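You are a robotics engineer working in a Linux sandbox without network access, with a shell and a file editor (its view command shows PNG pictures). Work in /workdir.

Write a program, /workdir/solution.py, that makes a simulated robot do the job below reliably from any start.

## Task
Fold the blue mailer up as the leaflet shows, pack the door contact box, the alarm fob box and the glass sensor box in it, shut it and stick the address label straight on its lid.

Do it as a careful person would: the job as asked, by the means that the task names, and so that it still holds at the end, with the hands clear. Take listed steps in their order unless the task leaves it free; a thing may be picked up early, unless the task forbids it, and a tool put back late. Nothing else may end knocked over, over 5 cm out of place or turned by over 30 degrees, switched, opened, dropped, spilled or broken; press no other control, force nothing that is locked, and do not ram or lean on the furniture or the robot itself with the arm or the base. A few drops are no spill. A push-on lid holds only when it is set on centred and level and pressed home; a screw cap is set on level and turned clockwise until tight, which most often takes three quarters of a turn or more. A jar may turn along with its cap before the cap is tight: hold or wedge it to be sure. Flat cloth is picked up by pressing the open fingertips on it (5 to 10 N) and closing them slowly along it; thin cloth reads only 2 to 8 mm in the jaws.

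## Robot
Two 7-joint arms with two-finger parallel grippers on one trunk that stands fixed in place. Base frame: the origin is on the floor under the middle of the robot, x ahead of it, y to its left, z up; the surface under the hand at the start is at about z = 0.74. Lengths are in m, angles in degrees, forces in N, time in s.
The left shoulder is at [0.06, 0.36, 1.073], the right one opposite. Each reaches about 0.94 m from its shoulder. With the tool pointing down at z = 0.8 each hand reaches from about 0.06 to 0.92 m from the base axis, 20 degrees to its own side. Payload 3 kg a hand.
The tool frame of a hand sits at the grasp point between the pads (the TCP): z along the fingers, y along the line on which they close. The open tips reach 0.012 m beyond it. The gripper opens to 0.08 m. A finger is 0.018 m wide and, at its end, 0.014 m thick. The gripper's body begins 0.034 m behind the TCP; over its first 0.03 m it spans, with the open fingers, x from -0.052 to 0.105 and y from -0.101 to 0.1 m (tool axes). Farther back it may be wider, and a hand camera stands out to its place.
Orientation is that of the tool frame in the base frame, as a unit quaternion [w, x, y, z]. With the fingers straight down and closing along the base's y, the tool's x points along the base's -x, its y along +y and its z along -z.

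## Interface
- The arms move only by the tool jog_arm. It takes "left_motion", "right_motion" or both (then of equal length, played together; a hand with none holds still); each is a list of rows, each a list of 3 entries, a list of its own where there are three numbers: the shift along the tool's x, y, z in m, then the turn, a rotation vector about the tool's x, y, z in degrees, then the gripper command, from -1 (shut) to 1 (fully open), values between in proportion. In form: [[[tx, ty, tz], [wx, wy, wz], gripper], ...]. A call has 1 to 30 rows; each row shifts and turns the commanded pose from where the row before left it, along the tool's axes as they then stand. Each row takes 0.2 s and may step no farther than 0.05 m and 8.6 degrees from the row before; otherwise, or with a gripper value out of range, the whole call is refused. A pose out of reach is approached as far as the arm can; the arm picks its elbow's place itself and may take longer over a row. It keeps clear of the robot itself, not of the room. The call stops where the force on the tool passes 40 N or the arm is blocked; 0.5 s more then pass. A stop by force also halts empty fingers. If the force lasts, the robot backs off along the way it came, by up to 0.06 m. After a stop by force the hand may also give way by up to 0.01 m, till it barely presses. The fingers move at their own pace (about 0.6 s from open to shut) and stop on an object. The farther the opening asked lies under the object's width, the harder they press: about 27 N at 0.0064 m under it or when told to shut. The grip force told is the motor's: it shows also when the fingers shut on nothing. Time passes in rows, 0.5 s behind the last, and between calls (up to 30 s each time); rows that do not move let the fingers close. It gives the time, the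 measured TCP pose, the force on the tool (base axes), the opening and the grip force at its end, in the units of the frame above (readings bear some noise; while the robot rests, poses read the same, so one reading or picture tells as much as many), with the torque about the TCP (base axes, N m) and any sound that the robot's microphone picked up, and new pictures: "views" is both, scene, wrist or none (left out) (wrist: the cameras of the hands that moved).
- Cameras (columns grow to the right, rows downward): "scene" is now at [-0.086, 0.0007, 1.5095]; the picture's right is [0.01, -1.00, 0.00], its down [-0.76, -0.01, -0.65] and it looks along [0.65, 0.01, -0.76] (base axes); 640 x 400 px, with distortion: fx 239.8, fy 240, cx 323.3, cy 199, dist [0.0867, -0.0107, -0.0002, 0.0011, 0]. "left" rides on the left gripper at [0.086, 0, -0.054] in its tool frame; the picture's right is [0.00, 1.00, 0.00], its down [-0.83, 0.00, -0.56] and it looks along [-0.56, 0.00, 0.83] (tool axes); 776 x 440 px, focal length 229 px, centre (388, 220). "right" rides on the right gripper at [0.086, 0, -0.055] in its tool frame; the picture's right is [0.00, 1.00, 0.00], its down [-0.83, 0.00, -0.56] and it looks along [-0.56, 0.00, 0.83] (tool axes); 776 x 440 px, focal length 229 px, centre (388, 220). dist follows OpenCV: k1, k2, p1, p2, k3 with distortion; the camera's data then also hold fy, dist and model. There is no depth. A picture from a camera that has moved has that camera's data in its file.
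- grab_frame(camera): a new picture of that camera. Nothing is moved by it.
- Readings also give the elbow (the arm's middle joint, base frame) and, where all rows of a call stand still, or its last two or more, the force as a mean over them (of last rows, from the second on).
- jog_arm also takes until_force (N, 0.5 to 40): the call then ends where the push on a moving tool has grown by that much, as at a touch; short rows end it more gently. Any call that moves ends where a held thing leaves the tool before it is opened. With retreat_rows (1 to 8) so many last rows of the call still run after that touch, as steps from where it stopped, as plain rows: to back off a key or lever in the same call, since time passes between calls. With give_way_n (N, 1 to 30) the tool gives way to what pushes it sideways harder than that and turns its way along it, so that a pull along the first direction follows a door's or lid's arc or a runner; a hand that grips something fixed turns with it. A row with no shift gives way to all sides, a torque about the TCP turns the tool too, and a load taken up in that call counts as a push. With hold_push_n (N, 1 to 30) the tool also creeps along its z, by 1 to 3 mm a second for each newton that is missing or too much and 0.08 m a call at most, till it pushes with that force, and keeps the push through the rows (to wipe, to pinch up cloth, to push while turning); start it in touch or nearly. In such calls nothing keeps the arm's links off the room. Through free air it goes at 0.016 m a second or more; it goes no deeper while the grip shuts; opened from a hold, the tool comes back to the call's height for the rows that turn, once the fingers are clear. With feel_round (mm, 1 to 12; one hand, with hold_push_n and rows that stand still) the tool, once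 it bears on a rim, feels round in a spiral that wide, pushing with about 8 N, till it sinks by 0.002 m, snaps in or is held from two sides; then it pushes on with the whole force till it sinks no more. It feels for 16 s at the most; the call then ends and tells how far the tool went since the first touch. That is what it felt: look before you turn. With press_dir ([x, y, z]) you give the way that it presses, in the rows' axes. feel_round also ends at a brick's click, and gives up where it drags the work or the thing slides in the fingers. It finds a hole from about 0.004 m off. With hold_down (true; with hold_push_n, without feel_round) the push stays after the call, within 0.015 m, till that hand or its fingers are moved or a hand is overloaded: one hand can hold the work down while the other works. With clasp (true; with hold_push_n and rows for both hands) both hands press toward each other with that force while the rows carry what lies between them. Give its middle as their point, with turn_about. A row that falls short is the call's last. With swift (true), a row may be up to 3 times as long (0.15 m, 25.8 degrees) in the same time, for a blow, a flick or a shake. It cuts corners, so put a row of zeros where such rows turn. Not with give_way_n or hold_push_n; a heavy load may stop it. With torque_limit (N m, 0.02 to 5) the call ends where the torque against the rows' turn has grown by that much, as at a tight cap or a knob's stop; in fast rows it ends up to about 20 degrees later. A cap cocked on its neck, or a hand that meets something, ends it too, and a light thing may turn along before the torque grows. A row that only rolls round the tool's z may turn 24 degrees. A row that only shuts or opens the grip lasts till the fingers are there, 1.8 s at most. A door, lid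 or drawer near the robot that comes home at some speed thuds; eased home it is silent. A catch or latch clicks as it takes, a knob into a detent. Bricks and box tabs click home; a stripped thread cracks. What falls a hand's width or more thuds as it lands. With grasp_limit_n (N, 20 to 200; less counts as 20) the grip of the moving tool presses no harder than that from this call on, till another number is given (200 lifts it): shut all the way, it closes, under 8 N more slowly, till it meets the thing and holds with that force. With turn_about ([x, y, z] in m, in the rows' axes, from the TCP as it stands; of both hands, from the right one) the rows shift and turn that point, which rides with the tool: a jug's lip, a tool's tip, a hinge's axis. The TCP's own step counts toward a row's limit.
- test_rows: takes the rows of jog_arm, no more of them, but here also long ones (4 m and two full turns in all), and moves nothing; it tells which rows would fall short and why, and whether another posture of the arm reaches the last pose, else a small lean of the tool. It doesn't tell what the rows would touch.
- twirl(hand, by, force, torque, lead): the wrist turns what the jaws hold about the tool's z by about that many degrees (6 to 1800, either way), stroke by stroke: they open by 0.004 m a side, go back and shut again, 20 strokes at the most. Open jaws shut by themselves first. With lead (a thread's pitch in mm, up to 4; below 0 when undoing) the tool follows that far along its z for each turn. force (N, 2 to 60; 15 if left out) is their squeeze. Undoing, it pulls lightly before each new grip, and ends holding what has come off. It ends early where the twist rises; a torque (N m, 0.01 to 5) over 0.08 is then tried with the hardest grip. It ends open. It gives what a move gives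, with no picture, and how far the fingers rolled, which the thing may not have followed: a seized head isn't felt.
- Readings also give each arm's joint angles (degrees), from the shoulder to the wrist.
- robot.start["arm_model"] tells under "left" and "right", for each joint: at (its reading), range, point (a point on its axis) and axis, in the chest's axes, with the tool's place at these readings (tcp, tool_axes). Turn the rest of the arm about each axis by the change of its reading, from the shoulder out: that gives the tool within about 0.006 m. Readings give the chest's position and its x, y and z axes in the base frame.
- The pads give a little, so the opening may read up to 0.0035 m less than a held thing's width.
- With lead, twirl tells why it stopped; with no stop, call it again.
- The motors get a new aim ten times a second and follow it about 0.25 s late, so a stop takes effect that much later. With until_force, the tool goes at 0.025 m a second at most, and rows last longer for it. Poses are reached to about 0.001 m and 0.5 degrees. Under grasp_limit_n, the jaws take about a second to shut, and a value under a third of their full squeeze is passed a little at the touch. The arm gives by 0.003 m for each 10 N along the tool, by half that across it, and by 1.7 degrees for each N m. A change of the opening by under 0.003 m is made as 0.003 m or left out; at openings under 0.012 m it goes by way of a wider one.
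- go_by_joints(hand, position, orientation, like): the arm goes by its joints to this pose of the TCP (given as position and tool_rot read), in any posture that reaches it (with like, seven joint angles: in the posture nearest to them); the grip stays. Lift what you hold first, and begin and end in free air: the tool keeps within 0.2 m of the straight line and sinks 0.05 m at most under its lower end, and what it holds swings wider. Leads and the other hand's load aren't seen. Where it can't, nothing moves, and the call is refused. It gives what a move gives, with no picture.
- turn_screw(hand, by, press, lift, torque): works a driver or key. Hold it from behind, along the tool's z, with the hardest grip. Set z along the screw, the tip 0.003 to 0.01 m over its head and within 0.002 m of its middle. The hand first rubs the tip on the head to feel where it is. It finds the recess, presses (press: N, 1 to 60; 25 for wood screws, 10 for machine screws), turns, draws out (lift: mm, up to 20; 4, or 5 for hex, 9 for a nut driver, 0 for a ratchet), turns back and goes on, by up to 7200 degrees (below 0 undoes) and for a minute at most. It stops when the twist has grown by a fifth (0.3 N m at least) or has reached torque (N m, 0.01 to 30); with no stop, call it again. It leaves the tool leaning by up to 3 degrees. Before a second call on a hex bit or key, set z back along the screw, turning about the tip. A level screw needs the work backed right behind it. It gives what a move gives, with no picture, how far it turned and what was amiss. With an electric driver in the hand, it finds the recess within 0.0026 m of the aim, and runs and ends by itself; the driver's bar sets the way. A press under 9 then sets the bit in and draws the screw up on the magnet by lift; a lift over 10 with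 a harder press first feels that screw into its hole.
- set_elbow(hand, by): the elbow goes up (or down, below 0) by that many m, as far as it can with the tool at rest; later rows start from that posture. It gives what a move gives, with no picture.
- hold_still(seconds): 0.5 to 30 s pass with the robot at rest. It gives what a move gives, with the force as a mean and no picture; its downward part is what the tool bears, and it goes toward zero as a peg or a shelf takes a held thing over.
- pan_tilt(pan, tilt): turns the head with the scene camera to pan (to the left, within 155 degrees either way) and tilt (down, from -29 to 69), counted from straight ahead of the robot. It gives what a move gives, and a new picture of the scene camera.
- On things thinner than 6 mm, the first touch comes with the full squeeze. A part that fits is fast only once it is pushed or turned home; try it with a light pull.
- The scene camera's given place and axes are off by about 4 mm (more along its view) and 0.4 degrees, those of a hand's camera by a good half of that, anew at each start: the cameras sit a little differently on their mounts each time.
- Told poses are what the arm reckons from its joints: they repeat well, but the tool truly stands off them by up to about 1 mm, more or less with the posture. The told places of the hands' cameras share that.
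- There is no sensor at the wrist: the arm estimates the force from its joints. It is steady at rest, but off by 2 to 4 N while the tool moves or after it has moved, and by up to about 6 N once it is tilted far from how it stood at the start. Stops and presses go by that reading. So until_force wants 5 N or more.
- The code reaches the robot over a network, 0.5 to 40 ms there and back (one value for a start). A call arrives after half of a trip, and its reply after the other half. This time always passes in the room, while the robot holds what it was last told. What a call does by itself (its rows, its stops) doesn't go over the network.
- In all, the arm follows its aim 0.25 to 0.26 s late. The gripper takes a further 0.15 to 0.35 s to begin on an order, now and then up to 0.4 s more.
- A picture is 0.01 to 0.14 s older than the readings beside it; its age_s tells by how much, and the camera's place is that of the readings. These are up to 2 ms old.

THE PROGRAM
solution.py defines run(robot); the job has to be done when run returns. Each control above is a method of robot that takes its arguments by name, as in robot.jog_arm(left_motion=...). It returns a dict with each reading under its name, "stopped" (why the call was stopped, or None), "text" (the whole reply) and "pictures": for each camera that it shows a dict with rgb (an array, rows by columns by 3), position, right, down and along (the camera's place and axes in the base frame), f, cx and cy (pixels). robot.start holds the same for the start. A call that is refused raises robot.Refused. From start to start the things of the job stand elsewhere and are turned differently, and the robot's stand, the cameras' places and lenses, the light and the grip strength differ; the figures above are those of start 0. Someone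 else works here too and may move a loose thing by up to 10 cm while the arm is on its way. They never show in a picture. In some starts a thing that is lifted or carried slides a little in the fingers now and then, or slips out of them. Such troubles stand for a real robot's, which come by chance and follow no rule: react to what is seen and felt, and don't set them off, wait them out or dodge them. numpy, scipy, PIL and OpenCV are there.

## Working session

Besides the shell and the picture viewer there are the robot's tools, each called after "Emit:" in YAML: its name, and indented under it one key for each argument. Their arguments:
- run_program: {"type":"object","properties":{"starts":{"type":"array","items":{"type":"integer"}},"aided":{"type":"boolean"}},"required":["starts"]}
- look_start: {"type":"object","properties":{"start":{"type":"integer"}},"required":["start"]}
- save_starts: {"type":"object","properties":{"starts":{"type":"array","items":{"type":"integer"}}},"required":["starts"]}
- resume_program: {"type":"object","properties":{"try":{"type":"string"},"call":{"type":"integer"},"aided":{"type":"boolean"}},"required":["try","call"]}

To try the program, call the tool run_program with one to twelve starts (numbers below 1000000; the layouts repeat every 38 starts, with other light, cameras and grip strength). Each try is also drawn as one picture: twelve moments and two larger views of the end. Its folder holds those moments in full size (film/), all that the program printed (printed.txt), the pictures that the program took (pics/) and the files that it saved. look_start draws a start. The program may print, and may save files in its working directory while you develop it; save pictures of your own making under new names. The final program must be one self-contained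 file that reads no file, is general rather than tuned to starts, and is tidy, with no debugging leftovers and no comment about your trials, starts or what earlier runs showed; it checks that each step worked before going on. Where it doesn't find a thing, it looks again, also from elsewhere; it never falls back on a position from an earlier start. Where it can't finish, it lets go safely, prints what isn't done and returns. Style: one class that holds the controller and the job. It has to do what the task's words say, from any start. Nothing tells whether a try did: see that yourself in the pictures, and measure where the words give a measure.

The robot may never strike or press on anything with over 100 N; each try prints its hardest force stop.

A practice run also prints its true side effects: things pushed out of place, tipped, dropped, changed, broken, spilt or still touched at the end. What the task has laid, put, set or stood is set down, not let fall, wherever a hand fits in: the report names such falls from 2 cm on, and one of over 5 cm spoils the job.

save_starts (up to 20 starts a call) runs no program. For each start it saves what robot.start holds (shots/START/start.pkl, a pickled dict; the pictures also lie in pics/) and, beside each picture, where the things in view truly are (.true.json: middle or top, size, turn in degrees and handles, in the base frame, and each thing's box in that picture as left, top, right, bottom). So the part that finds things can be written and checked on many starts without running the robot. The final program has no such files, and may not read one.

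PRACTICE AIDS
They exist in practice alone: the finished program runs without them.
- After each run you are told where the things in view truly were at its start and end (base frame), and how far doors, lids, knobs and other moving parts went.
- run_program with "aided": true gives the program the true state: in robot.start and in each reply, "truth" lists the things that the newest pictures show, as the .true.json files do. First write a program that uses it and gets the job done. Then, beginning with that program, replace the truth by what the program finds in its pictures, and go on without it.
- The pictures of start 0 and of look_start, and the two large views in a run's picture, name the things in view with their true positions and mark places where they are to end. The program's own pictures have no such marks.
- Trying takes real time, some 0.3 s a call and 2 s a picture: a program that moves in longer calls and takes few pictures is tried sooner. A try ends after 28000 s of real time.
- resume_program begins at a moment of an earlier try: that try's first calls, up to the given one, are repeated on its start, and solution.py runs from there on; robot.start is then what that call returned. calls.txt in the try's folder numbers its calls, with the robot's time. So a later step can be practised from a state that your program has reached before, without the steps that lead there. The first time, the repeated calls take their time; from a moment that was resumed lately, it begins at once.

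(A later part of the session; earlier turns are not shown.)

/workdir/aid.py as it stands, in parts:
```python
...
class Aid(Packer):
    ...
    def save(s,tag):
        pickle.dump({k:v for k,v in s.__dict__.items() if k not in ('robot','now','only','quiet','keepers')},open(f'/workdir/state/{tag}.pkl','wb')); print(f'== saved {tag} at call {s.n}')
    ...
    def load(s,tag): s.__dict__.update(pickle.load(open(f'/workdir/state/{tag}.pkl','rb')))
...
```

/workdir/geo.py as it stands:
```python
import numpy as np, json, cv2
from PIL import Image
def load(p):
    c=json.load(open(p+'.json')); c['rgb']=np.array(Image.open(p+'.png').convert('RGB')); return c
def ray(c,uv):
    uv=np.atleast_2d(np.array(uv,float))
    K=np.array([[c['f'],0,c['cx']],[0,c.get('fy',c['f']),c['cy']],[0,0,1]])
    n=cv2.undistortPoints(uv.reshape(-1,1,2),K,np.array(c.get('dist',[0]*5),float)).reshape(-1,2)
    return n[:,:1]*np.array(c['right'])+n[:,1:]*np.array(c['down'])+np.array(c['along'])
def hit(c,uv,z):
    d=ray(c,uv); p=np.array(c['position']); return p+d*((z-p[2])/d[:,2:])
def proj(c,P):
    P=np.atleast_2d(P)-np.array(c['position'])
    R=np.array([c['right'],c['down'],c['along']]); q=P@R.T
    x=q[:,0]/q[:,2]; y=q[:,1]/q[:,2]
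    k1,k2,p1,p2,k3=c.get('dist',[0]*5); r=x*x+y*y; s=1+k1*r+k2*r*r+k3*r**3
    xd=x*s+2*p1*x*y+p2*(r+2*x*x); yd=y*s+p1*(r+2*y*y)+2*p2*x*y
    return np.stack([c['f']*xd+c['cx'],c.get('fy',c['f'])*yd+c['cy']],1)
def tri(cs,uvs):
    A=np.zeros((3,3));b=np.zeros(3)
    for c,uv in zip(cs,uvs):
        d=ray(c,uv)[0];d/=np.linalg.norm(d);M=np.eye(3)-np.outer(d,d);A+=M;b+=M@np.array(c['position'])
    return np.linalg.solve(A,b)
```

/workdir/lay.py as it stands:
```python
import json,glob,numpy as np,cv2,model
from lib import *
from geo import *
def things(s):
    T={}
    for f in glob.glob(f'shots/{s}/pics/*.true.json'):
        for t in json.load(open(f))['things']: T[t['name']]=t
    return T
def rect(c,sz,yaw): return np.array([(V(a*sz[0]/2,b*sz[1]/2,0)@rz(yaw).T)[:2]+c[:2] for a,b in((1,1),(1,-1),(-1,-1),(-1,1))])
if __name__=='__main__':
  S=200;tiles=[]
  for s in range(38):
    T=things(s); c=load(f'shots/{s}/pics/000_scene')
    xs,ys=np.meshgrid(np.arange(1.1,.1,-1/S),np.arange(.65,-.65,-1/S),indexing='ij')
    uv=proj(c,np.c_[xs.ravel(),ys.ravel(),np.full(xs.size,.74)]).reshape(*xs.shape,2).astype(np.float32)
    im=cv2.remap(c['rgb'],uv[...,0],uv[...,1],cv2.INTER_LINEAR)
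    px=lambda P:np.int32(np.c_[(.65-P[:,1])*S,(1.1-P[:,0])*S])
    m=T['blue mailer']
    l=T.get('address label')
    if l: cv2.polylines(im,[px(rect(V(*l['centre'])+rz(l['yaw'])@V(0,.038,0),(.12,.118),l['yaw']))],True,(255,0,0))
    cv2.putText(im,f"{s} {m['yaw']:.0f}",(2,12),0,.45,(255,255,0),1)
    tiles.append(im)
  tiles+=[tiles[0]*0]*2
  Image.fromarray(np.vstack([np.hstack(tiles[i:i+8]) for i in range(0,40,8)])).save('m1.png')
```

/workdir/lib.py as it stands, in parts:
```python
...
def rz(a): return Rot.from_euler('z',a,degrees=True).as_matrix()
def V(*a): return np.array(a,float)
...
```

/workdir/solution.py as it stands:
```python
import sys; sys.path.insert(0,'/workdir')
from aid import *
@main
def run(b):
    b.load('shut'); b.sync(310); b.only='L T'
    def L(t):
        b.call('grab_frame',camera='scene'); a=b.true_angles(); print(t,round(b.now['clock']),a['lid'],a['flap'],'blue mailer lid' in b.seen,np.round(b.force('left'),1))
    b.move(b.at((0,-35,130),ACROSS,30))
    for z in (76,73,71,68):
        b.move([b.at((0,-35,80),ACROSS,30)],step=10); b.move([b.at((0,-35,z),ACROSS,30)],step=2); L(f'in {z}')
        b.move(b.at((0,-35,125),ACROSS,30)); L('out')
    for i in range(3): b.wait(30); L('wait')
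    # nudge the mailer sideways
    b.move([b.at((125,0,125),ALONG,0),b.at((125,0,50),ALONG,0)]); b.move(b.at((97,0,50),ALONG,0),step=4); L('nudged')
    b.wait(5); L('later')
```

Emit:
resume_program:
  try: "057_start37"
  call: 310
  aided: true

```text
start 37: the program ran to its end; ended at 844 s after 32 calls; force stops 0; side effects: none; picture: runs/064_start37/film.png
truly, at the start (base frame, m): blue mailer middle [0.575, -0.014, 0.741], turned -118.0 degrees; door contact box middle [0.558, 0.391, 0.753], turned 24.0 degrees; blue mailer inside top [0.578, -0.016, 0.743], turned -118.0 degrees; alarm fob box middle [0.522, 0.46, 0.752], turned 27.0 degrees; glass sensor box middle [0.487, 0.53, 0.753], turned 30.0 degrees; address label middle [0.544, -0.32, 0.815], turned -125.0 degrees; yellow pick tray middle [0.522, 0.46, 0.746], turned 27.0 degrees; blue mailer right outer wall middle [0.514, -0.128, 0.741], turned to -0.0 degrees (shut 90.0, open 0.0); blue mailer right wall top middle [0.496, -0.162, 0.741], turned to 0.0 degrees (shut 90.0, open 0.0); blue mailer right front ear middle [0.438, -0.073, 0.741], turned to -0.0 degrees (shut 90.0, open 0.0); blue mailer right inner wall middle [0.478, -0.196, 0.741], turned to 0.0 degrees (shut 90.0, open 0.0); blue mailer right back ear middle [0.602, -0.161, 0.741], turned to 0.0 degrees (shut 90.0, open 0.0); blue mailer front wall middle [0.492, 0.03, 0.741], turned to 0.0 degrees (shut 90.0, open 0.0); blue mailer back wall middle [0.658, -0.059, 0.741], turned to -0.0 degrees (shut 90.0, open 0.0); blue mailer right lid wing middle [0.689, -0.198, 0.741], turned to 0.0 degrees (shut 90.0, open 0.0); blue mailer left front ear middle [0.547, 0.132, 0.741], turned to -0.0 degrees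 (shut 90.0, open 0.0)
truly, at the end (base frame, m): blue mailer middle [0.474, 0.031, 0.741], turned -88.0 degrees; address label middle [0.544, -0.32, 0.815], turned -125.0 degrees; blue mailer left wall top middle [0.47, 0.122, 0.812], turned to 92.9 degrees (shut 90.0, open 0.0); blue mailer left outer wall middle [0.47, 0.125, 0.777], turned to 89.6 degrees (shut 90.0, open 0.0); blue mailer left lid wing middle [0.472, 0.114, 0.784], turned to 89.2 degrees (shut 90.0, open 0.0); blue mailer left inner wall middle [0.471, 0.118, 0.777], turned to 86.5 degrees (shut 90.0, open 0.0); blue mailer lid middle [0.475, 0.031, 0.81], turned to 91.1 degrees (shut 90.0, open 0.0); blue mailer tuck flap middle [0.418, 0.029, 0.776], turned to 88.6 degrees (shut 90.0, open 0.0); blue mailer front wall middle [0.415, 0.029, 0.777], turned to 89.4 degrees (shut 90.0, open 0.0); blue mailer back wall middle [0.533, 0.034, 0.777], turned to 91.0 degrees (shut 90.0, open 0.0); blue mailer right wall top middle [0.478, -0.059, 0.812], turned to 93.0 degrees (shut 90.0, open 0.0); blue mailer right lid wing middle [0.479, -0.051, 0.784], turned to 89.2 degrees (shut 90.0, open 0.0); blue mailer right outer wall middle [0.478, -0.062, 0.777], turned to 89.6 degrees (shut 90.0, open 0.0); blue mailer right inner wall middle [0.478, -0.055, 0.777], turned to 86.4 degrees (shut 90.0, open 0.0); label feeder middle [0.575, -0.342, 0.777], turned -125.0 degrees; yellow pick tray middle [0.522, 0.46, 0.746], turned 27.0 degrees
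truly, parts that move: blue mailer right outer wall turns from 90 (shut) to 0 (open) degrees: -0 at the start, -0 to 89.6 on the way, 89.6 at the end; blue mailer right wall top turns from 90 (shut) to 0 (open) degrees: 0 at the start, 0 to 93 on the way, 93 at the end; blue mailer right front ear turns from 90 (shut) to 0 (open) degrees: -0 at the start, -0 to -0 on the way, -0 at the end; blue mailer right inner wall turns from 90 (shut) to 0 (open) degrees: 0 at the start, 0 to 86.4 on the way, 86.4 at the end; blue mailer right back ear turns from 90 (shut) to 0 (open) degrees: 0 at the start, 0 to 0 on the way, 0 at the end; blue mailer front wall turns from 90 (shut) to 0 (open) degrees: 0 at the start, 0 to 89.5 on the way, 89.4 at the end; blue mailer back wall turns from 90 (shut) to 0 (open) degrees: -0 at the start, -0 to 91.1 on the way, 91 at the end; blue mailer right lid wing turns from 90 (shut) to 0 (open) degrees: 0 at the start, 0 to 89.2 on the way, 89.2 at the end
in 76 723 87.4 92.2 True [ 0.6 -0.1  1.9]
out 725 87.4 92.2 True [-0.3  1.  -1. ]
in 73 728 89.6 90.0 True [-0.1  0.1  2.1]
out 730 89.6 90.0 True [ 0.3  0.3 -1.5]
in 71 733 90.7 88.9 True [-0.4 -0.3  2.7]
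out 735 90.7 88.9 True [ 0.2  0.2 -1.6]
in 68 738 91.3 88.3 True [ 2.2 -1.5  7.2]
out 740 91.1 88.5 True [-0.1  0.2 -0.2]
wait 771 91.1 88.5 True [-0.1  0.1 -0.2]
wait 802 91.1 88.5 True [ 0.1  0.1 -0.2]
wait 832 91.1 88.5 True [ 0.1  0.1 -0.1]
nudged 838 91.1 88.6 True [2.4 0.4 1.2]
later 844 91.1 88.6 True [1.6 0.5 0.7]
```

```bash
cd /workdir; python -c "
from PIL import Image
import json
o=Image.new('RGB',(1552,1100))
for i,s in enumerate((1,3,5,8,12,13,17,20,21,24,26,30,31,33,36,9,14,22,27,35)):
    o.paste(Image.open(f'shots/{s}/pics/000_left.png').convert('RGB').resize((388,220),Image.LANCZOS),(i%4*388,i//4*220))
o.save('m0.png')
for s in (1,3,5,8):
    c=json.load(open(f'shots/{s}/pics/000_left.json')); print({k:v for k,v in c.items() if k not in ('right','down','along')})
import pickle
d=pickle.load(open('shots/1/start.pkl','rb')); print([k for k in d], [k for k in d['pictures']['left']])
"
```

```text
{'position': [0.4587, 0.2567, 1.0857], 'f': 229.1, 'cx': 388.0, 'cy': 220.0, 'age_s': 0.04}
{'position': [0.4125, 0.4345, 1.1097], 'f': 229.1, 'cx': 388.0, 'cy': 220.0, 'age_s': 0.045}
{'position': [0.3979, 0.2577, 1.0525], 'f': 229.1, 'cx': 388.0, 'cy': 220.0, 'age_s': 0.034}
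{'position': [0.4239, 0.4089, 1.0363], 'f': 229.1, 'cx': 388.0, 'cy': 220.0, 'age_s': 0.028}
['stopped', 'text', 'clock', 'left_position', 'left_tool_rot', 'left_contact_force', 'left_ft_torque', 'left_width', 'left_grip_force', 'left_joint angles', 'left_elbow', 'right_position', 'right_tool_rot', 'right_contact_force', 'right_ft_torque', 'right_width', 'right_grip_force', 'right_joint angles', 'right_elbow', 'chest position', 'chest axes', 'head pan, tilt', 'pictures', 'arm_model'] ['position', 'right', 'down', 'along', 'f', 'cx', 'cy', 'age_s', 'rgb']
```

View /workdir/m0.png

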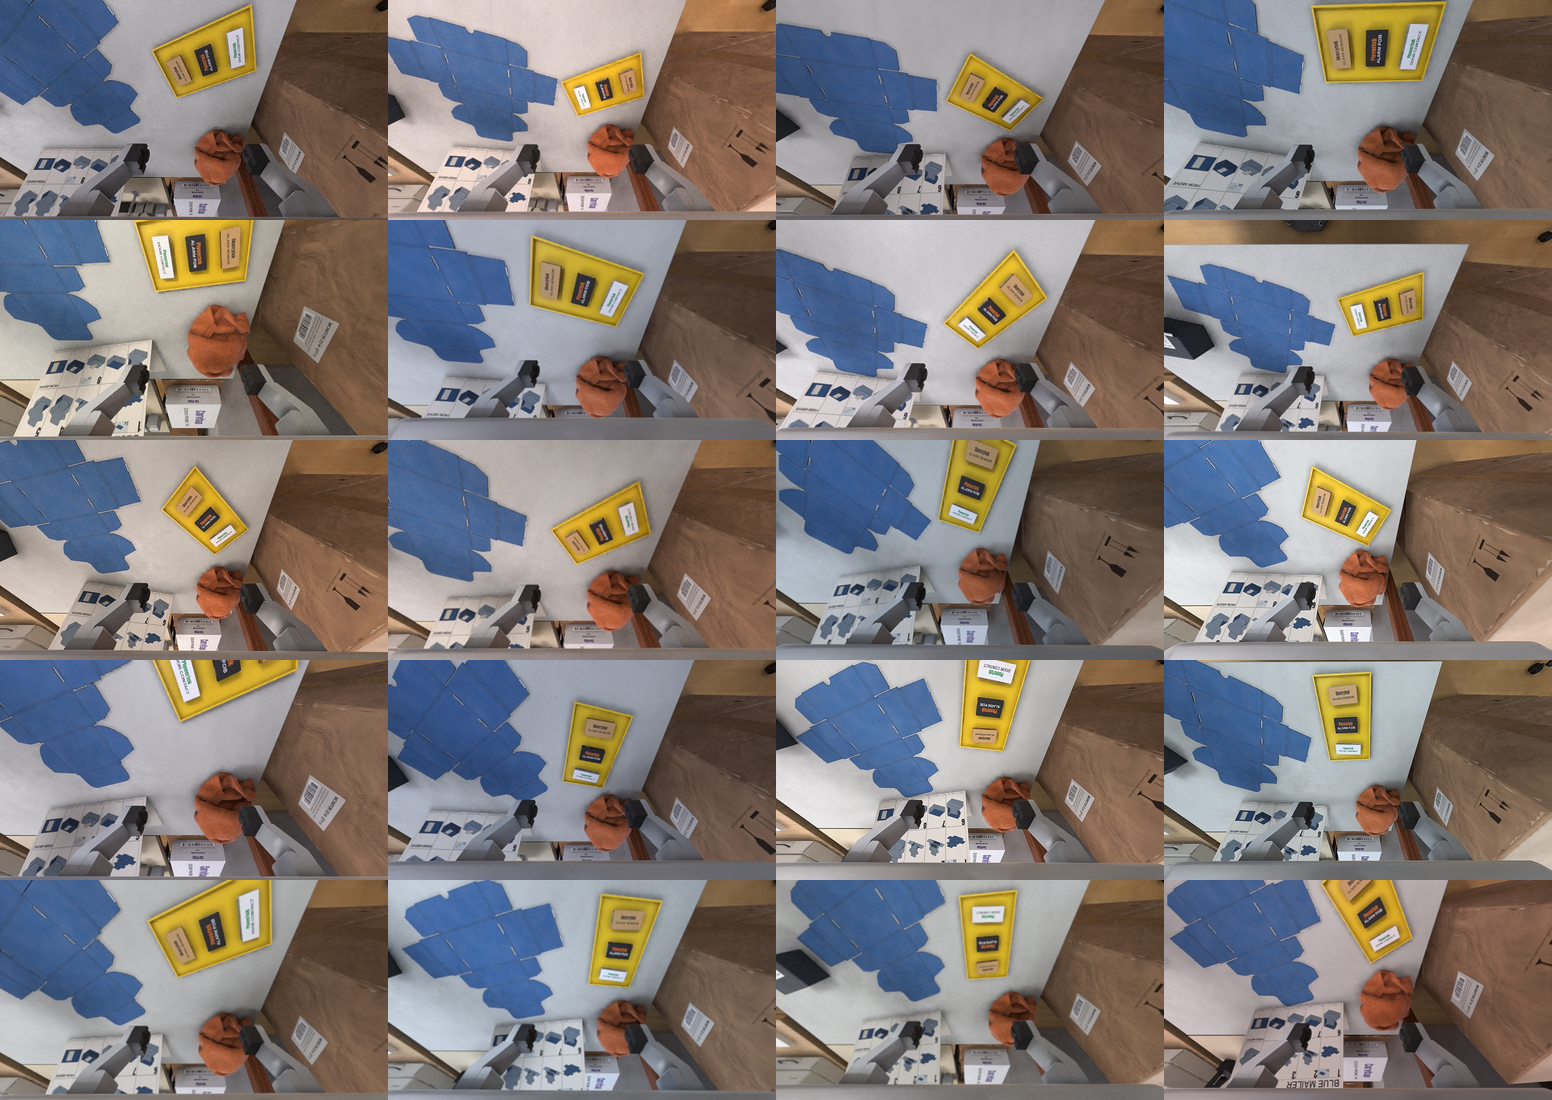

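```bash
cd /workdir; cat > t6.py <<'E'
from lay import *
np.set_printoptions(precision=2,suppress=True)
def wb(rgb):
    f=rgb.astype(np.float32); mx=f.max(2); g=(mx-f.min(2)<.25*mx)&(mx>80)
    return f/np.median(f[g],0),np.median(f[g],0)
S={}
for s in range(38):
    T=things(s)
    for cam in ('left','right'):
        c=load(f'shots/{s}/pics/000_{cam}'); im,w=wb(c['rgb']); S.setdefault('wb',[]).append(w)
        for n,offs in (('door contact box',[(.036,.014),(-.036,-.014),(.036,-.014)]),('alarm fob box',[(.029,.017),(-.029,-.017),(.029,-.017)]),('glass sensor box',[(.031,.016),(-.031,-.016),(.031,-.016)]),('yellow pick tray',[(.06,.04),(-.06,.04),(.06,-.04)]),('blue mailer',[(0,0),(.04,0)]),('address label',[(.026,0),(-.026,0),(0,-.04)]),('feeder',[(.045,.03),(-.045,.03),(0,.07)])):
            t=T.get(n if n!='feeder' else 'address label')
            if t is None or (cam=='right')!=(n in('address label','feeder')): continue
            P=np.array([V(*t['centre'][:2],t['foot_top_z'][1] if 'tray' not in n else .744)+rz(t['yaw'])@V(*o,0) for o in offs]); uv=proj(c,P).round().astype(int)
            if (uv>0).all() and (uv<(775,280)).all(): S.setdefault(n,[]).append(np.median(im[uv[:,1],uv[:,0]],0))
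for k,v in S.items():
    v=np.array(v); print(k,len(v),np.median(v,0),'lo',v.min(0),'hi',v.max(0),'ratio',np.percentile(v/v[:,1:2],[5,95],axis=0)[:,[0,2]].ravel())
E
python t6.py; python -c "
from PIL import Image
o=Image.new('RGB',(1416,440)); o.paste(Image.open('shots/12/pics/000_left.png').convert('RGB'),(0,0)); 
from geo import *
o.paste(Image.fromarray(load('shots/12/pics/000_scene')['rgb']),(776,0)); o.save('m0.png')"
```

```text
wb 76 [163.  159.  160.5] lo [129. 129. 132.] hi [211. 204. 215.] ratio [0.95 0.96 1.07 1.07]
door contact box 36 [1.3  1.31 1.33] lo [1.09 1.04 0.88] hi [1.43 1.41 1.48] ratio [0.98 0.89 1.06 1.05]
alarm fob box 37 [0.29 0.28 0.28] lo [0.24 0.23 0.12] hi [0.71 0.6  0.34] ratio [0.99 0.43 1.23 1.1 ]
glass sensor box 36 [1.08 0.88 0.62] lo [0.84 0.67 0.45] hi [1.19 0.97 0.7 ] ratio [1.22 0.64 1.28 0.74]
yellow pick tray 33 [1.24 1.04 0.25] lo [1.09 0.89 0.17] hi [1.35 1.13 0.35] ratio [1.18 0.2  1.23 0.3 ]
blue mailer 34 [0.37 0.57 0.86] lo [0.31 0.47 0.71] hi [0.44 0.66 0.98] ratio [0.63 1.48 0.67 1.54]
address label 32 [1.41 1.41 1.4 ] lo [1.15 1.16 1.17] hi [1.58 1.59 1.58] ratio [0.99 0.97 1.03 1.01]
feeder 35 [0.46 0.49 0.53] lo [0.36 0.38 0.42] hi [0.56 0.57 0.64] ratio [0.94 1.08 0.98 1.13]
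```

View /workdir/m0.png

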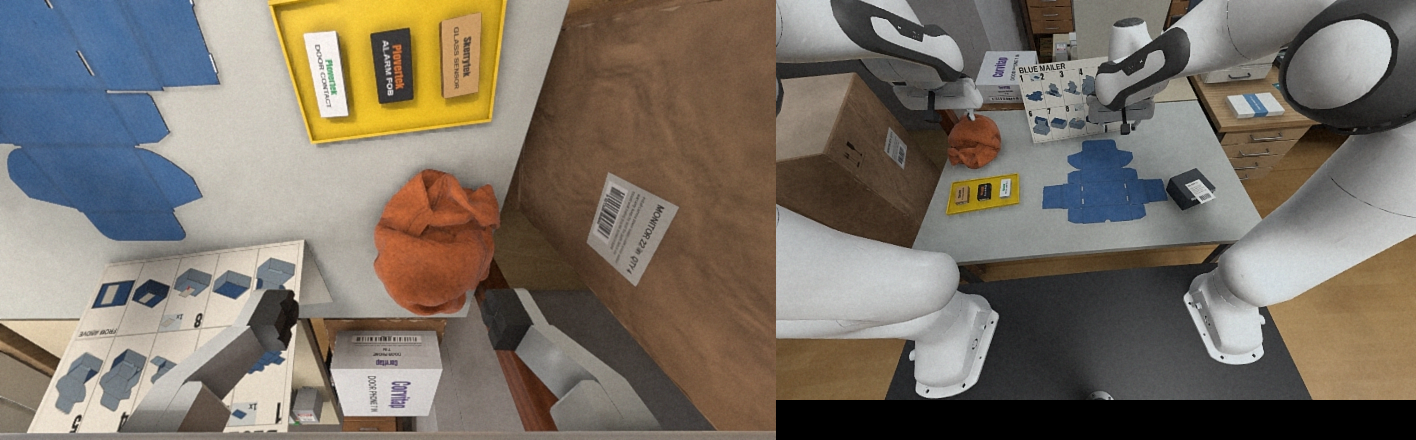

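```bash
cd /workdir; cat > t7.py <<'E'
from lay import *
np.set_printoptions(precision=3,suppress=True)
l=load('shots/12/pics/000_left'); s=load('shots/12/pics/000_scene')
print('sticker',tri([l,s],[(631,229),(896-776,148)]))
p=tri([l,s],[(631,229),(896-776,148)])
for uv in ((855-776,73),(0,95),(935-776,160)):
    d=ray(s,uv)[0]; P=np.array(s['position']); print('on plane y',P+d*(p[1]-P[1])/d[1])
print('table left edge',hit(l,[(566,5),(470,316)],.74))
print('shirt',hit(l,[(430,175),(380,240)],.76))
for k in range(38):
    T=things(k); m=T['blue mailer']; t=T['yellow pick tray']; f=T.get('address label'); lf=T.get('mailer leaflet')
    ymax=max(T[n]['centre'][1] for n in ('door contact box','alarm fob box','glass sensor box') if n in T)
    print(k,m['centre'][:2],m['yaw'],'tray',t['centre'][:2],t['yaw'],'ymax',ymax,'lab',f and (f['centre'][:2],f['yaw']),'leaf',lf and (lf['centre'][:2],lf['yaw'],lf['size']) if k<2 else lf and lf['centre'][:2])
E
python t7.py
```

```text
sticker [0.679 0.706 0.836]
on plane y [0.776 0.706 1.059]
on plane y [0.529 0.706 1.134]
on plane y [0.802 0.706 0.646]
table left edge [[0.443 0.579 0.74 ]
 [1.028 0.591 0.74 ]]
shirt [[0.636 0.445 0.76 ]
 [0.762 0.367 0.76 ]]
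0 [0.537, -0.074] -111.0 tray [0.549, 0.352] -44.0 ymax 0.407 lab ([0.587, -0.365], -119.0) leaf None
1 [0.513, -0.159] -61.0 tray [0.528, 0.289] -159.0 ymax 0.361 lab ([0.585, -0.48], -99.0) leaf None
2 [0.543, 0.088] -109.0 tray [0.597, 0.496] -108.0 ymax 0.52 lab ([0.55, -0.27], -72.0) leaf None
3 [0.533, 0.107] -105.0 tray [0.577, 0.508] 21.0 ymax 0.581 lab ([0.589, -0.293], -114.0) leaf None
4 [0.461, -0.162] -104.0 tray [0.575, 0.28] -97.0 ymax 0.29 lab ([0.58, -0.468], -104.0) leaf None
5 [0.527, -0.077] -98.0 tray [0.568, 0.333] 151.0 ymax 0.401 lab ([0.601, -0.421], -83.0) leaf None
6 [0.577, 0.05] -96.0 tray [0.596, 0.498] 57.0 ymax 0.54 lab ([0.652, -0.241], -111.0) leaf None
7 [0.492, -0.126] -100.0 tray [0.471, 0.293] -83.0 ymax 0.302 lab ([0.49, -0.493], -85.0) leaf None
8 [0.431, 0.038] -111.0 tray [0.454, 0.449] -179.0 ymax 0.527 lab ([0.469, -0.342], -61.0) leaf None
9 [0.524, -0.081] -115.0 tray [0.534, 0.282] 92.0 ymax 0.285 lab ([0.603, -0.429], -65.0) leaf NoneTraceback (most recent call last):
  File "/workdir/t7.py", line 11, in <module>
    T=things(k); m=T['blue mailer']; t=T['yellow pick tray']; f=T.get('address label'); lf=T.get('mailer leaflet')
                                       ~^^^^^^^^^^^^^^^^^^^^
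KeyError: 'yellow pick tray'
```

```bash
cd /workdir; for r in 029 036 037 038 039 049 050; do echo "--- $r"; tail -n +5 runs/${r}_start37/solution.py | cut -c1-260; done; cat runs/038_start37/printed.txt | cut -c1-170; cat runs/029_start37/printed.txt | cut -c1-170
```

```text
--- 029
    b.see(False); b.side=-1 if b.yaw<-90 else 1
    b.raise_front(); b.see(); b.carry(490,30,-90); b.clr(); b.side=-1; b.see(); b.save('front')
    b.take_wing(); b.clr(); b.save('wing'); b.raise_back(); b.see(); b.note('end',True); b.save('back')
--- 036
    b.load('back'); b.aim={h:b.pose(h) for h in HANDS}; b.gap['left']=80; b.n=75
    last=-30
    for a in (-10,0,10,20,30,40,50,60):
        b.move([b.ear_finger('front',x) for x in sweep(last,a,5)]); last=a
        b.call('grab_frame',camera='left'); b.note(str(a))
--- 037
    b.load('back'); b.aim['left']=b.pose('left'); b.gap['left']=80; b.n=74; b.see(); b.angles['front ear+']=-18
    b.fold_ear('front'); b.move(b.at((280,0,100),ACROSS,80)); b.see(); b.note('end',True); b.save('ears1')
    b.roll_side(); b.see(); b.note('end',True); b.save('side1')
--- 038
    b.load('ears1'); b.upright('front'); b.upright('back'); b.move(b.at((260,0,100),ACROSS,0)); b.see(); b.note('up'); b.save('up1')
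    b.roll_side(); b.see(); b.note('end',True); b.save('side1')
--- 039
    b.load('up1'); b.only='F B Lo Lt Li Lf Lb'
    b.roll_side(); b.see(); b.note('end',True); b.save('side1')
--- 049
    b.load('up1'); b.only='F B Lo Lt Li Lf Lb'; b.clicks=0
    n=b.note; b.note=lambda t='',c=False: n(t,c) if t in('press','free','at') else None
    b.roll_side(); b.see(); b.drag(490,140); b.note=n; del b.note
    b.side=1; b.see(); b.only='F B Lo Lt Li Rf Rb'; b.note('seen',True); b.pin_wall(); b.note('pin',True); b.see(); b.save('pin2')
--- 050
    b.load('up1'); b.only='Lt Li'; b.clicks=0
    n=b.note; b.note=lambda t='',c=False: n(t,c) if t in('z','press','free','at') else None
    b.roll_side(); b.see(); b.drag(490,140); b.note=n; del b.note
    b.side=1; b.see(); b.only='F B Lo Lt Li Rf Rb'; b.note('seen',True); b.pin_wall(); b.note('pin',True); b.see(); b.save('pin2')
upright c88 [F90 B68? L-17? Rf-12 Rb-13 Lf95 Lb89 Lw-4?] M[0 0 2]+0/0 l[88.8 -21.4 68.2] f[0 0 5] w0 r[-222.9 -3.6 4.8] f[2 0 19] w50
off c89 [F86 B68? L-17? Rf-12 Rb-13 Lf94 Lb89 Lw-4?] M[0 0 2]+0/0 l[89.1 -22.5 92.1] f[2 0 -1] w0 r[-222.8 -3.6 4.8] f[2 0 18] w50
upright c91 [F86? B81 L-18? Rf-12 Rb-13? Lf94 Lb88 Lw-4] M[0 0 1]+0/0 l[88.8 22.5 67.1] f[1 -1 4] w0 r[-223 -3.6 4.8] f[2 0 19] w50
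off c92 [F86? B81 L-18 Rf-12 Rb-13? Lf94 Lb88 Lw-4] M[0 0 2]+0/0 l[89.3 22.6 91.1] f[0 -1 -1] w0
up c94 [F86? B81? L-18? Rf-12 Rb-13 Lf94? Lb88? Lw-4] M[0 0 2]+0/0 l[259.7 -0.7 99] f[-2 0 0] w0
== saved up1 at call 94
table c96 [F86? B81? L-18? Rf-12 Rb-13 Lf94? Lb88 Lw-4?] M[0 0 2]+0/0 l[259.3 -0.8 0.3] f[0 -1 0] w0
edge c97 [F86? B81? L-18? Rf-12 Rb-13 Lf94 Lb88 Lw-4?] M[0 0 2]+0/0 l[253.5 -0.5 0.7] f[2 0 0] w0 r[-223 -3.6 4.7] f[1 -1 22] w50
peel c99 [F86? B81? L-18? Rf-12 Rb-13 Lt14 Li45 Lf94 Lb88 Lw-4?] M[-2 0 2]+0/0 l[217.9 0.2 61.6] f[4 1 2] w0 r[-224.7 -3.8 4.6] f[-2 0 20] w50
(15, 62) c100 [F86? B81? L-18? Rf-12 Rb-13 Li24 Lf94 Lb88 Lw-4?] M[-2 0 2]+0/0 l[192.2 -0.8 76] f[0 -1 0] w0 r[-224.6 -3.8 4.6] f[-2 0 20] w50
(30, 66) c101 [F86? B81? L-18? Rf-12 Rb-13? Li24 Lf94 Lb88 Lw-4] M[-2 0 2]+0/0 l[165.8 -0 95.7] f[2 1 0] w0
(50, 70) c102 [F86? B81? L-18? Rf-12 Rb-13? Li24 Lf94 Lb88 Lw-4] M[-2 0 2]+0/0 l[137.1 -0.8 108.3] f[2 0 1] w23
(80, 80) c103 [F86? B81? L-18? Rf-12 Rb-13 Li24? Lf94 Lb88 Lw-4] M[-2 0 2]+0/0 l[98.3 -0.7 95.9] f[1 -1 0] w69
(90, 95) c104 [F86 B81 L-18? Rf-12? Rb-13? Li24? Lf94 Lb88 Lw-4] M[-2 0 2]+0/0 l[86.1 -0.7 73.3] f[1 0 1] w78
(90, 115) c105 [F86 B81 L-18? Rf-12? Rb-13? Li24? Lf94 Lb88 Lw-4] M[-2 0 2]+0/0 l[84.7 -0.6 58.6] f[1 0 2] w72
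(90, 135) c106 [F86 B81 L-18? Rf-12? Rb-13? Li24? Lf94 Lb88 Lw-4] M[-2 0 2]+0/0 l[79.5 -0.9 46.3] f[1 -1 1] w48
(90, 155) c107 [F86 B81 L-18? Rf-12 Rb-13? Li24? Lf94 Lb88 Lw-4?] M[-2 0 2]+0/0 l[80.7 -0.6 37.1] f[0 0 2] w28
(90, 170) c108 [F86 B81 L-18? Rf-12? Rb-13? Li24 Lf94 Lb88 Lw-4?] M[-2 0 2]+0/0 l[84.8 -1 32.7] f[-1 -1 1] w19
(90, 178) c109 [F86 B81 L-18? Rf-12? Rb-13? Li24 Lf94 Lb88 Lw-4?] M[-2 0 2]+0/0 l[88.3 -1.4 31.4] f[0 -1 1] w13
pinch c110 [F86 B81 L-18? Rf-12? Rb-13? Li24 Lf90 Lb90 Lw-4?] M[-2 0 2]+0/0 l[88.5 -0.9 31.6] f[1 0 1] w2
free c112 [F86? B80? L-18 Rf-12 Rb-13 Li24? Lf90 Lb89 Lw-4] M[-2 0 2]+0/0 l[88.2 -0.6 101.4] f[1 0 -1] w30 r[-224.5 -3.8 4.6] f[-2 -1 20] w50
end c113 [F86? B80? L-18 Rf-12 Rb-13 Li24? Lf90 Lb89 Lw-4] M[0 0 2]+0/0 l[90.2 -0.6 101.4] f[1 0 -1] w30 r[-222.5 -3.8 4.6] f[-2 -1 20] w50
   ~ r.tip+/tab 3, r.tip+/Ri -0, r.tip-/tab 3, r.tip-/Ri 0 l[77,20,-45,137,28,32,9] r[40,27,-16,139,-9,20,-55]
== saved side1 at call 113
table c6 [] M[0 0 1]+0/0 l[54.5 -148.5 0.2] f[1 -1 -1] w0 r[-43.8 17.7 7.9] f[-6 0 26] w0
edge c7 [] M[0 0 1]+0/0 l[54.7 -143.1 0.7] f[0 -2 -2] w0 r[-43.7 18 7.9] f[-6 0 26] w0
peel c9 [F12] M[1 3 1]-1/0 l[54.4 -101.4 56.7] f[0 -1 0] w0 r[-43.4 19.5 8] f[-4 3 25] w0
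c11 [F22] M[1 4 1]-2/0 l[54.8 -123.5 9.5] f[1 -6 -1] w0 r[-42.7 20.2 7.8] f[-2 4 25] w0
c12 [F55] M[1 4 1]-2/0 l[54.7 -95.9 42.8] f[-1 -4 -3] w0 r[-42.7 20.1 7.8] f[-3 4 26] w0
c13 [F135] M[1 4 1]-2/0 l[54.8 -29.6 31.3] f[0 -2 4] w0 r[-42.6 20.1 7.8] f[-3 4 26] w0
144 c14 [F138 Rf-5 Lf-5] M[1 4 1]-2/0 l[54.5 -28 29.6] f[0 -5 6] w0
148 c15 [F141 Rf-11 Lf-11] M[1 4 1]-2/0 l[54.5 -26.5 28] f[1 -7 8] w0
152 c16 [F143 Rf-17 Lf-17] M[1 4 1]-2/0 l[54.5 -24.9 26.3] f[2 -8 10] w0
156 c17 [F146 Rf-25 Lf-25] M[1 4 1]-2/0 l[54.4 -23.6 24.5] f[2 -7 13] w0
over c18 [F147 Rf-28 Lf-28] M[1 4 1]-2/0 l[54.5 -23.1 23.8] f[2 -6 12] w0
front c21 [F86 Rf-12 Lf-12] M[1 4 2]-2/0 l[94.8 -129 109.6] f[0 0 -1] w0 r[-199.5 41.1 170.1] f[0 0 -1] w0
carry c28 [F86 Rf-12 Lf-12] M[0 -4 2]+0/0 l[39.8 -63.3 112.8] f[0 0 -2] w40 r[-239.3 27.6 169.9] f[-1 0 0] w0
   ~  l[58,9,-18,144,6,28,-56] r[50,3,-32,140,3,37,44]
== saved front at call 29
table c35 [F86? Rf-12? Lf-12?] M[1 2 2]+0/0 l[164.4 198.3 0.1] f[0 2 2] w0 r[-60.7 201.6 5.3] f[-4 -6 24] w0
edge c36 [F86? Rf-12? Lf-12?] M[1 2 2]+0/0 l[159.1 198.3 0.9] f[2 2 -1] w0
peel c38 [F86? Rf-12? Lf-12? Lw56] M[1 2 2]+0/0 l[131.8 199.4 52] f[6 -3 2] w0 r[-60.9 201.9 5.3] f[-4 -6 23] w0
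under c40 [F86? Rf-12? Lf-12? Lw60] M[1 2 2]+0/0 l[69.6 206.8 53.7] f[4 0 -3] w80
pinch c42 [F86? Rf-12? Lf-12? Lw60] M[1 2 2]+0/0 l[102.5 206.6 34.3] f[1 0 -3] w3 r[-60.8 202 5.3] f[-4 -7 26] w0
   ~ l.tip+/Lw 1, l.tip-/Lw -2 l[21,55,-13,78,45,72,-18] r[24,38,-1,98,23,41,-84]
== saved wing at call 44
15 c48 [F86? B8 L7 Ro2 Rf-12 Lf-12? Lw51] M[0 2 7]+1/3 l[105.1 194.1 69.8] f[-1 3 -4] w3 r[-223.9 0.4 4.7] f[-1 -4 19] w50
30 c49 [F86? B18 L13 Rf-12 Lf-12? Lw44] M[0 -1 11]+2/4 l[108.8 173.1 99.7] f[1 3 -3] w3 r[-223.2 0.6 4.8] f[-1 -4 19] w50
60 c50 [F86? B53 L8 Rf-12 Lf-12? Lw25] M[0 -2 5]+2/2 l[116.9 118.3 137.5] f[0 3 -5] w3 r[-223.1 0.6 4.8] f[1 -6 21] w50
100 c51 [F86? B53? Rf-12 Lf-12?] M[0 -2 2]+2/0 l[121 44.5 148.1] f[0 4 -3] w3
135 c52 [F86? B53? L-29 Rf-12 Lf-12 Lw-20] M[0 -3 2]+2/0 l[118.7 7.7 133.3] f[2 -3 9] w3 r[-223 0.7 4.8] f[1 -6 21] w50
147 c53 [F86? B53? L-38 Ro-2 Rf-12 Rb-4 Lf-12 Lb-4 Lw-26] M[0 -3 3]+2/1 l[118 -0.9 124] f[2 -3 16] w3
152 c54 [F86? B53? L-40 Ro-3 Ri2 Rf-12 Rb-12 Lf-12 Lb-12 Lw-27] M[0 -3 3]+2/1 l[117.7 -6.4 120.2] f[2 -2 20] w3 r[-223.1 0.7 4.8] f[1 -5 20] w50
157 c55 [F86? B53? L-40? Ro-5 Ri2 Rf-12 Rb-22 Lf-12 Lb-22 Lw-27] M[0 -3 4]+2/1 l[118 -15.9 115.7] f[4 -5 24] w3
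over c56 [F86? B53? L-40? Ro-5 Ri2 Rf-12 Rb-34 Lf-12 Lb-34 Lw-28] M[0 -3 4]+2/1 l[117.7 -17 112.2] f[2 -4 14] w3
back c60 [F86? B82? L-17? Rf-12 Rb-15 Lf-12? Lb-15 Lw-4] M[0 -1 2]+2/0 l[176.7 107.5 159.1] f[-2 0 -4] w40 r[-223.3 1 4.8] f[-1 -6 21] w50
end c61 [F86? B82? L-17? Rf-12 Rb-15 Lf-12? Lb-15 Lw-4] M[0 0 2]+0/0 l[172.8 114.6 159.1] f[-2 0 -4] w40 r[-223.2 -5.8 4.8] f[-1 -6 21] w50
   ~ r.tip+/tab 3, r.tip+/Ri 0, r.tip-/tab 3, r.tip-/Ri 0 l[0,34,-5,110,67,90,-126] r[41,27,-16,139,-9,20,-55]
== saved back at call 61
```

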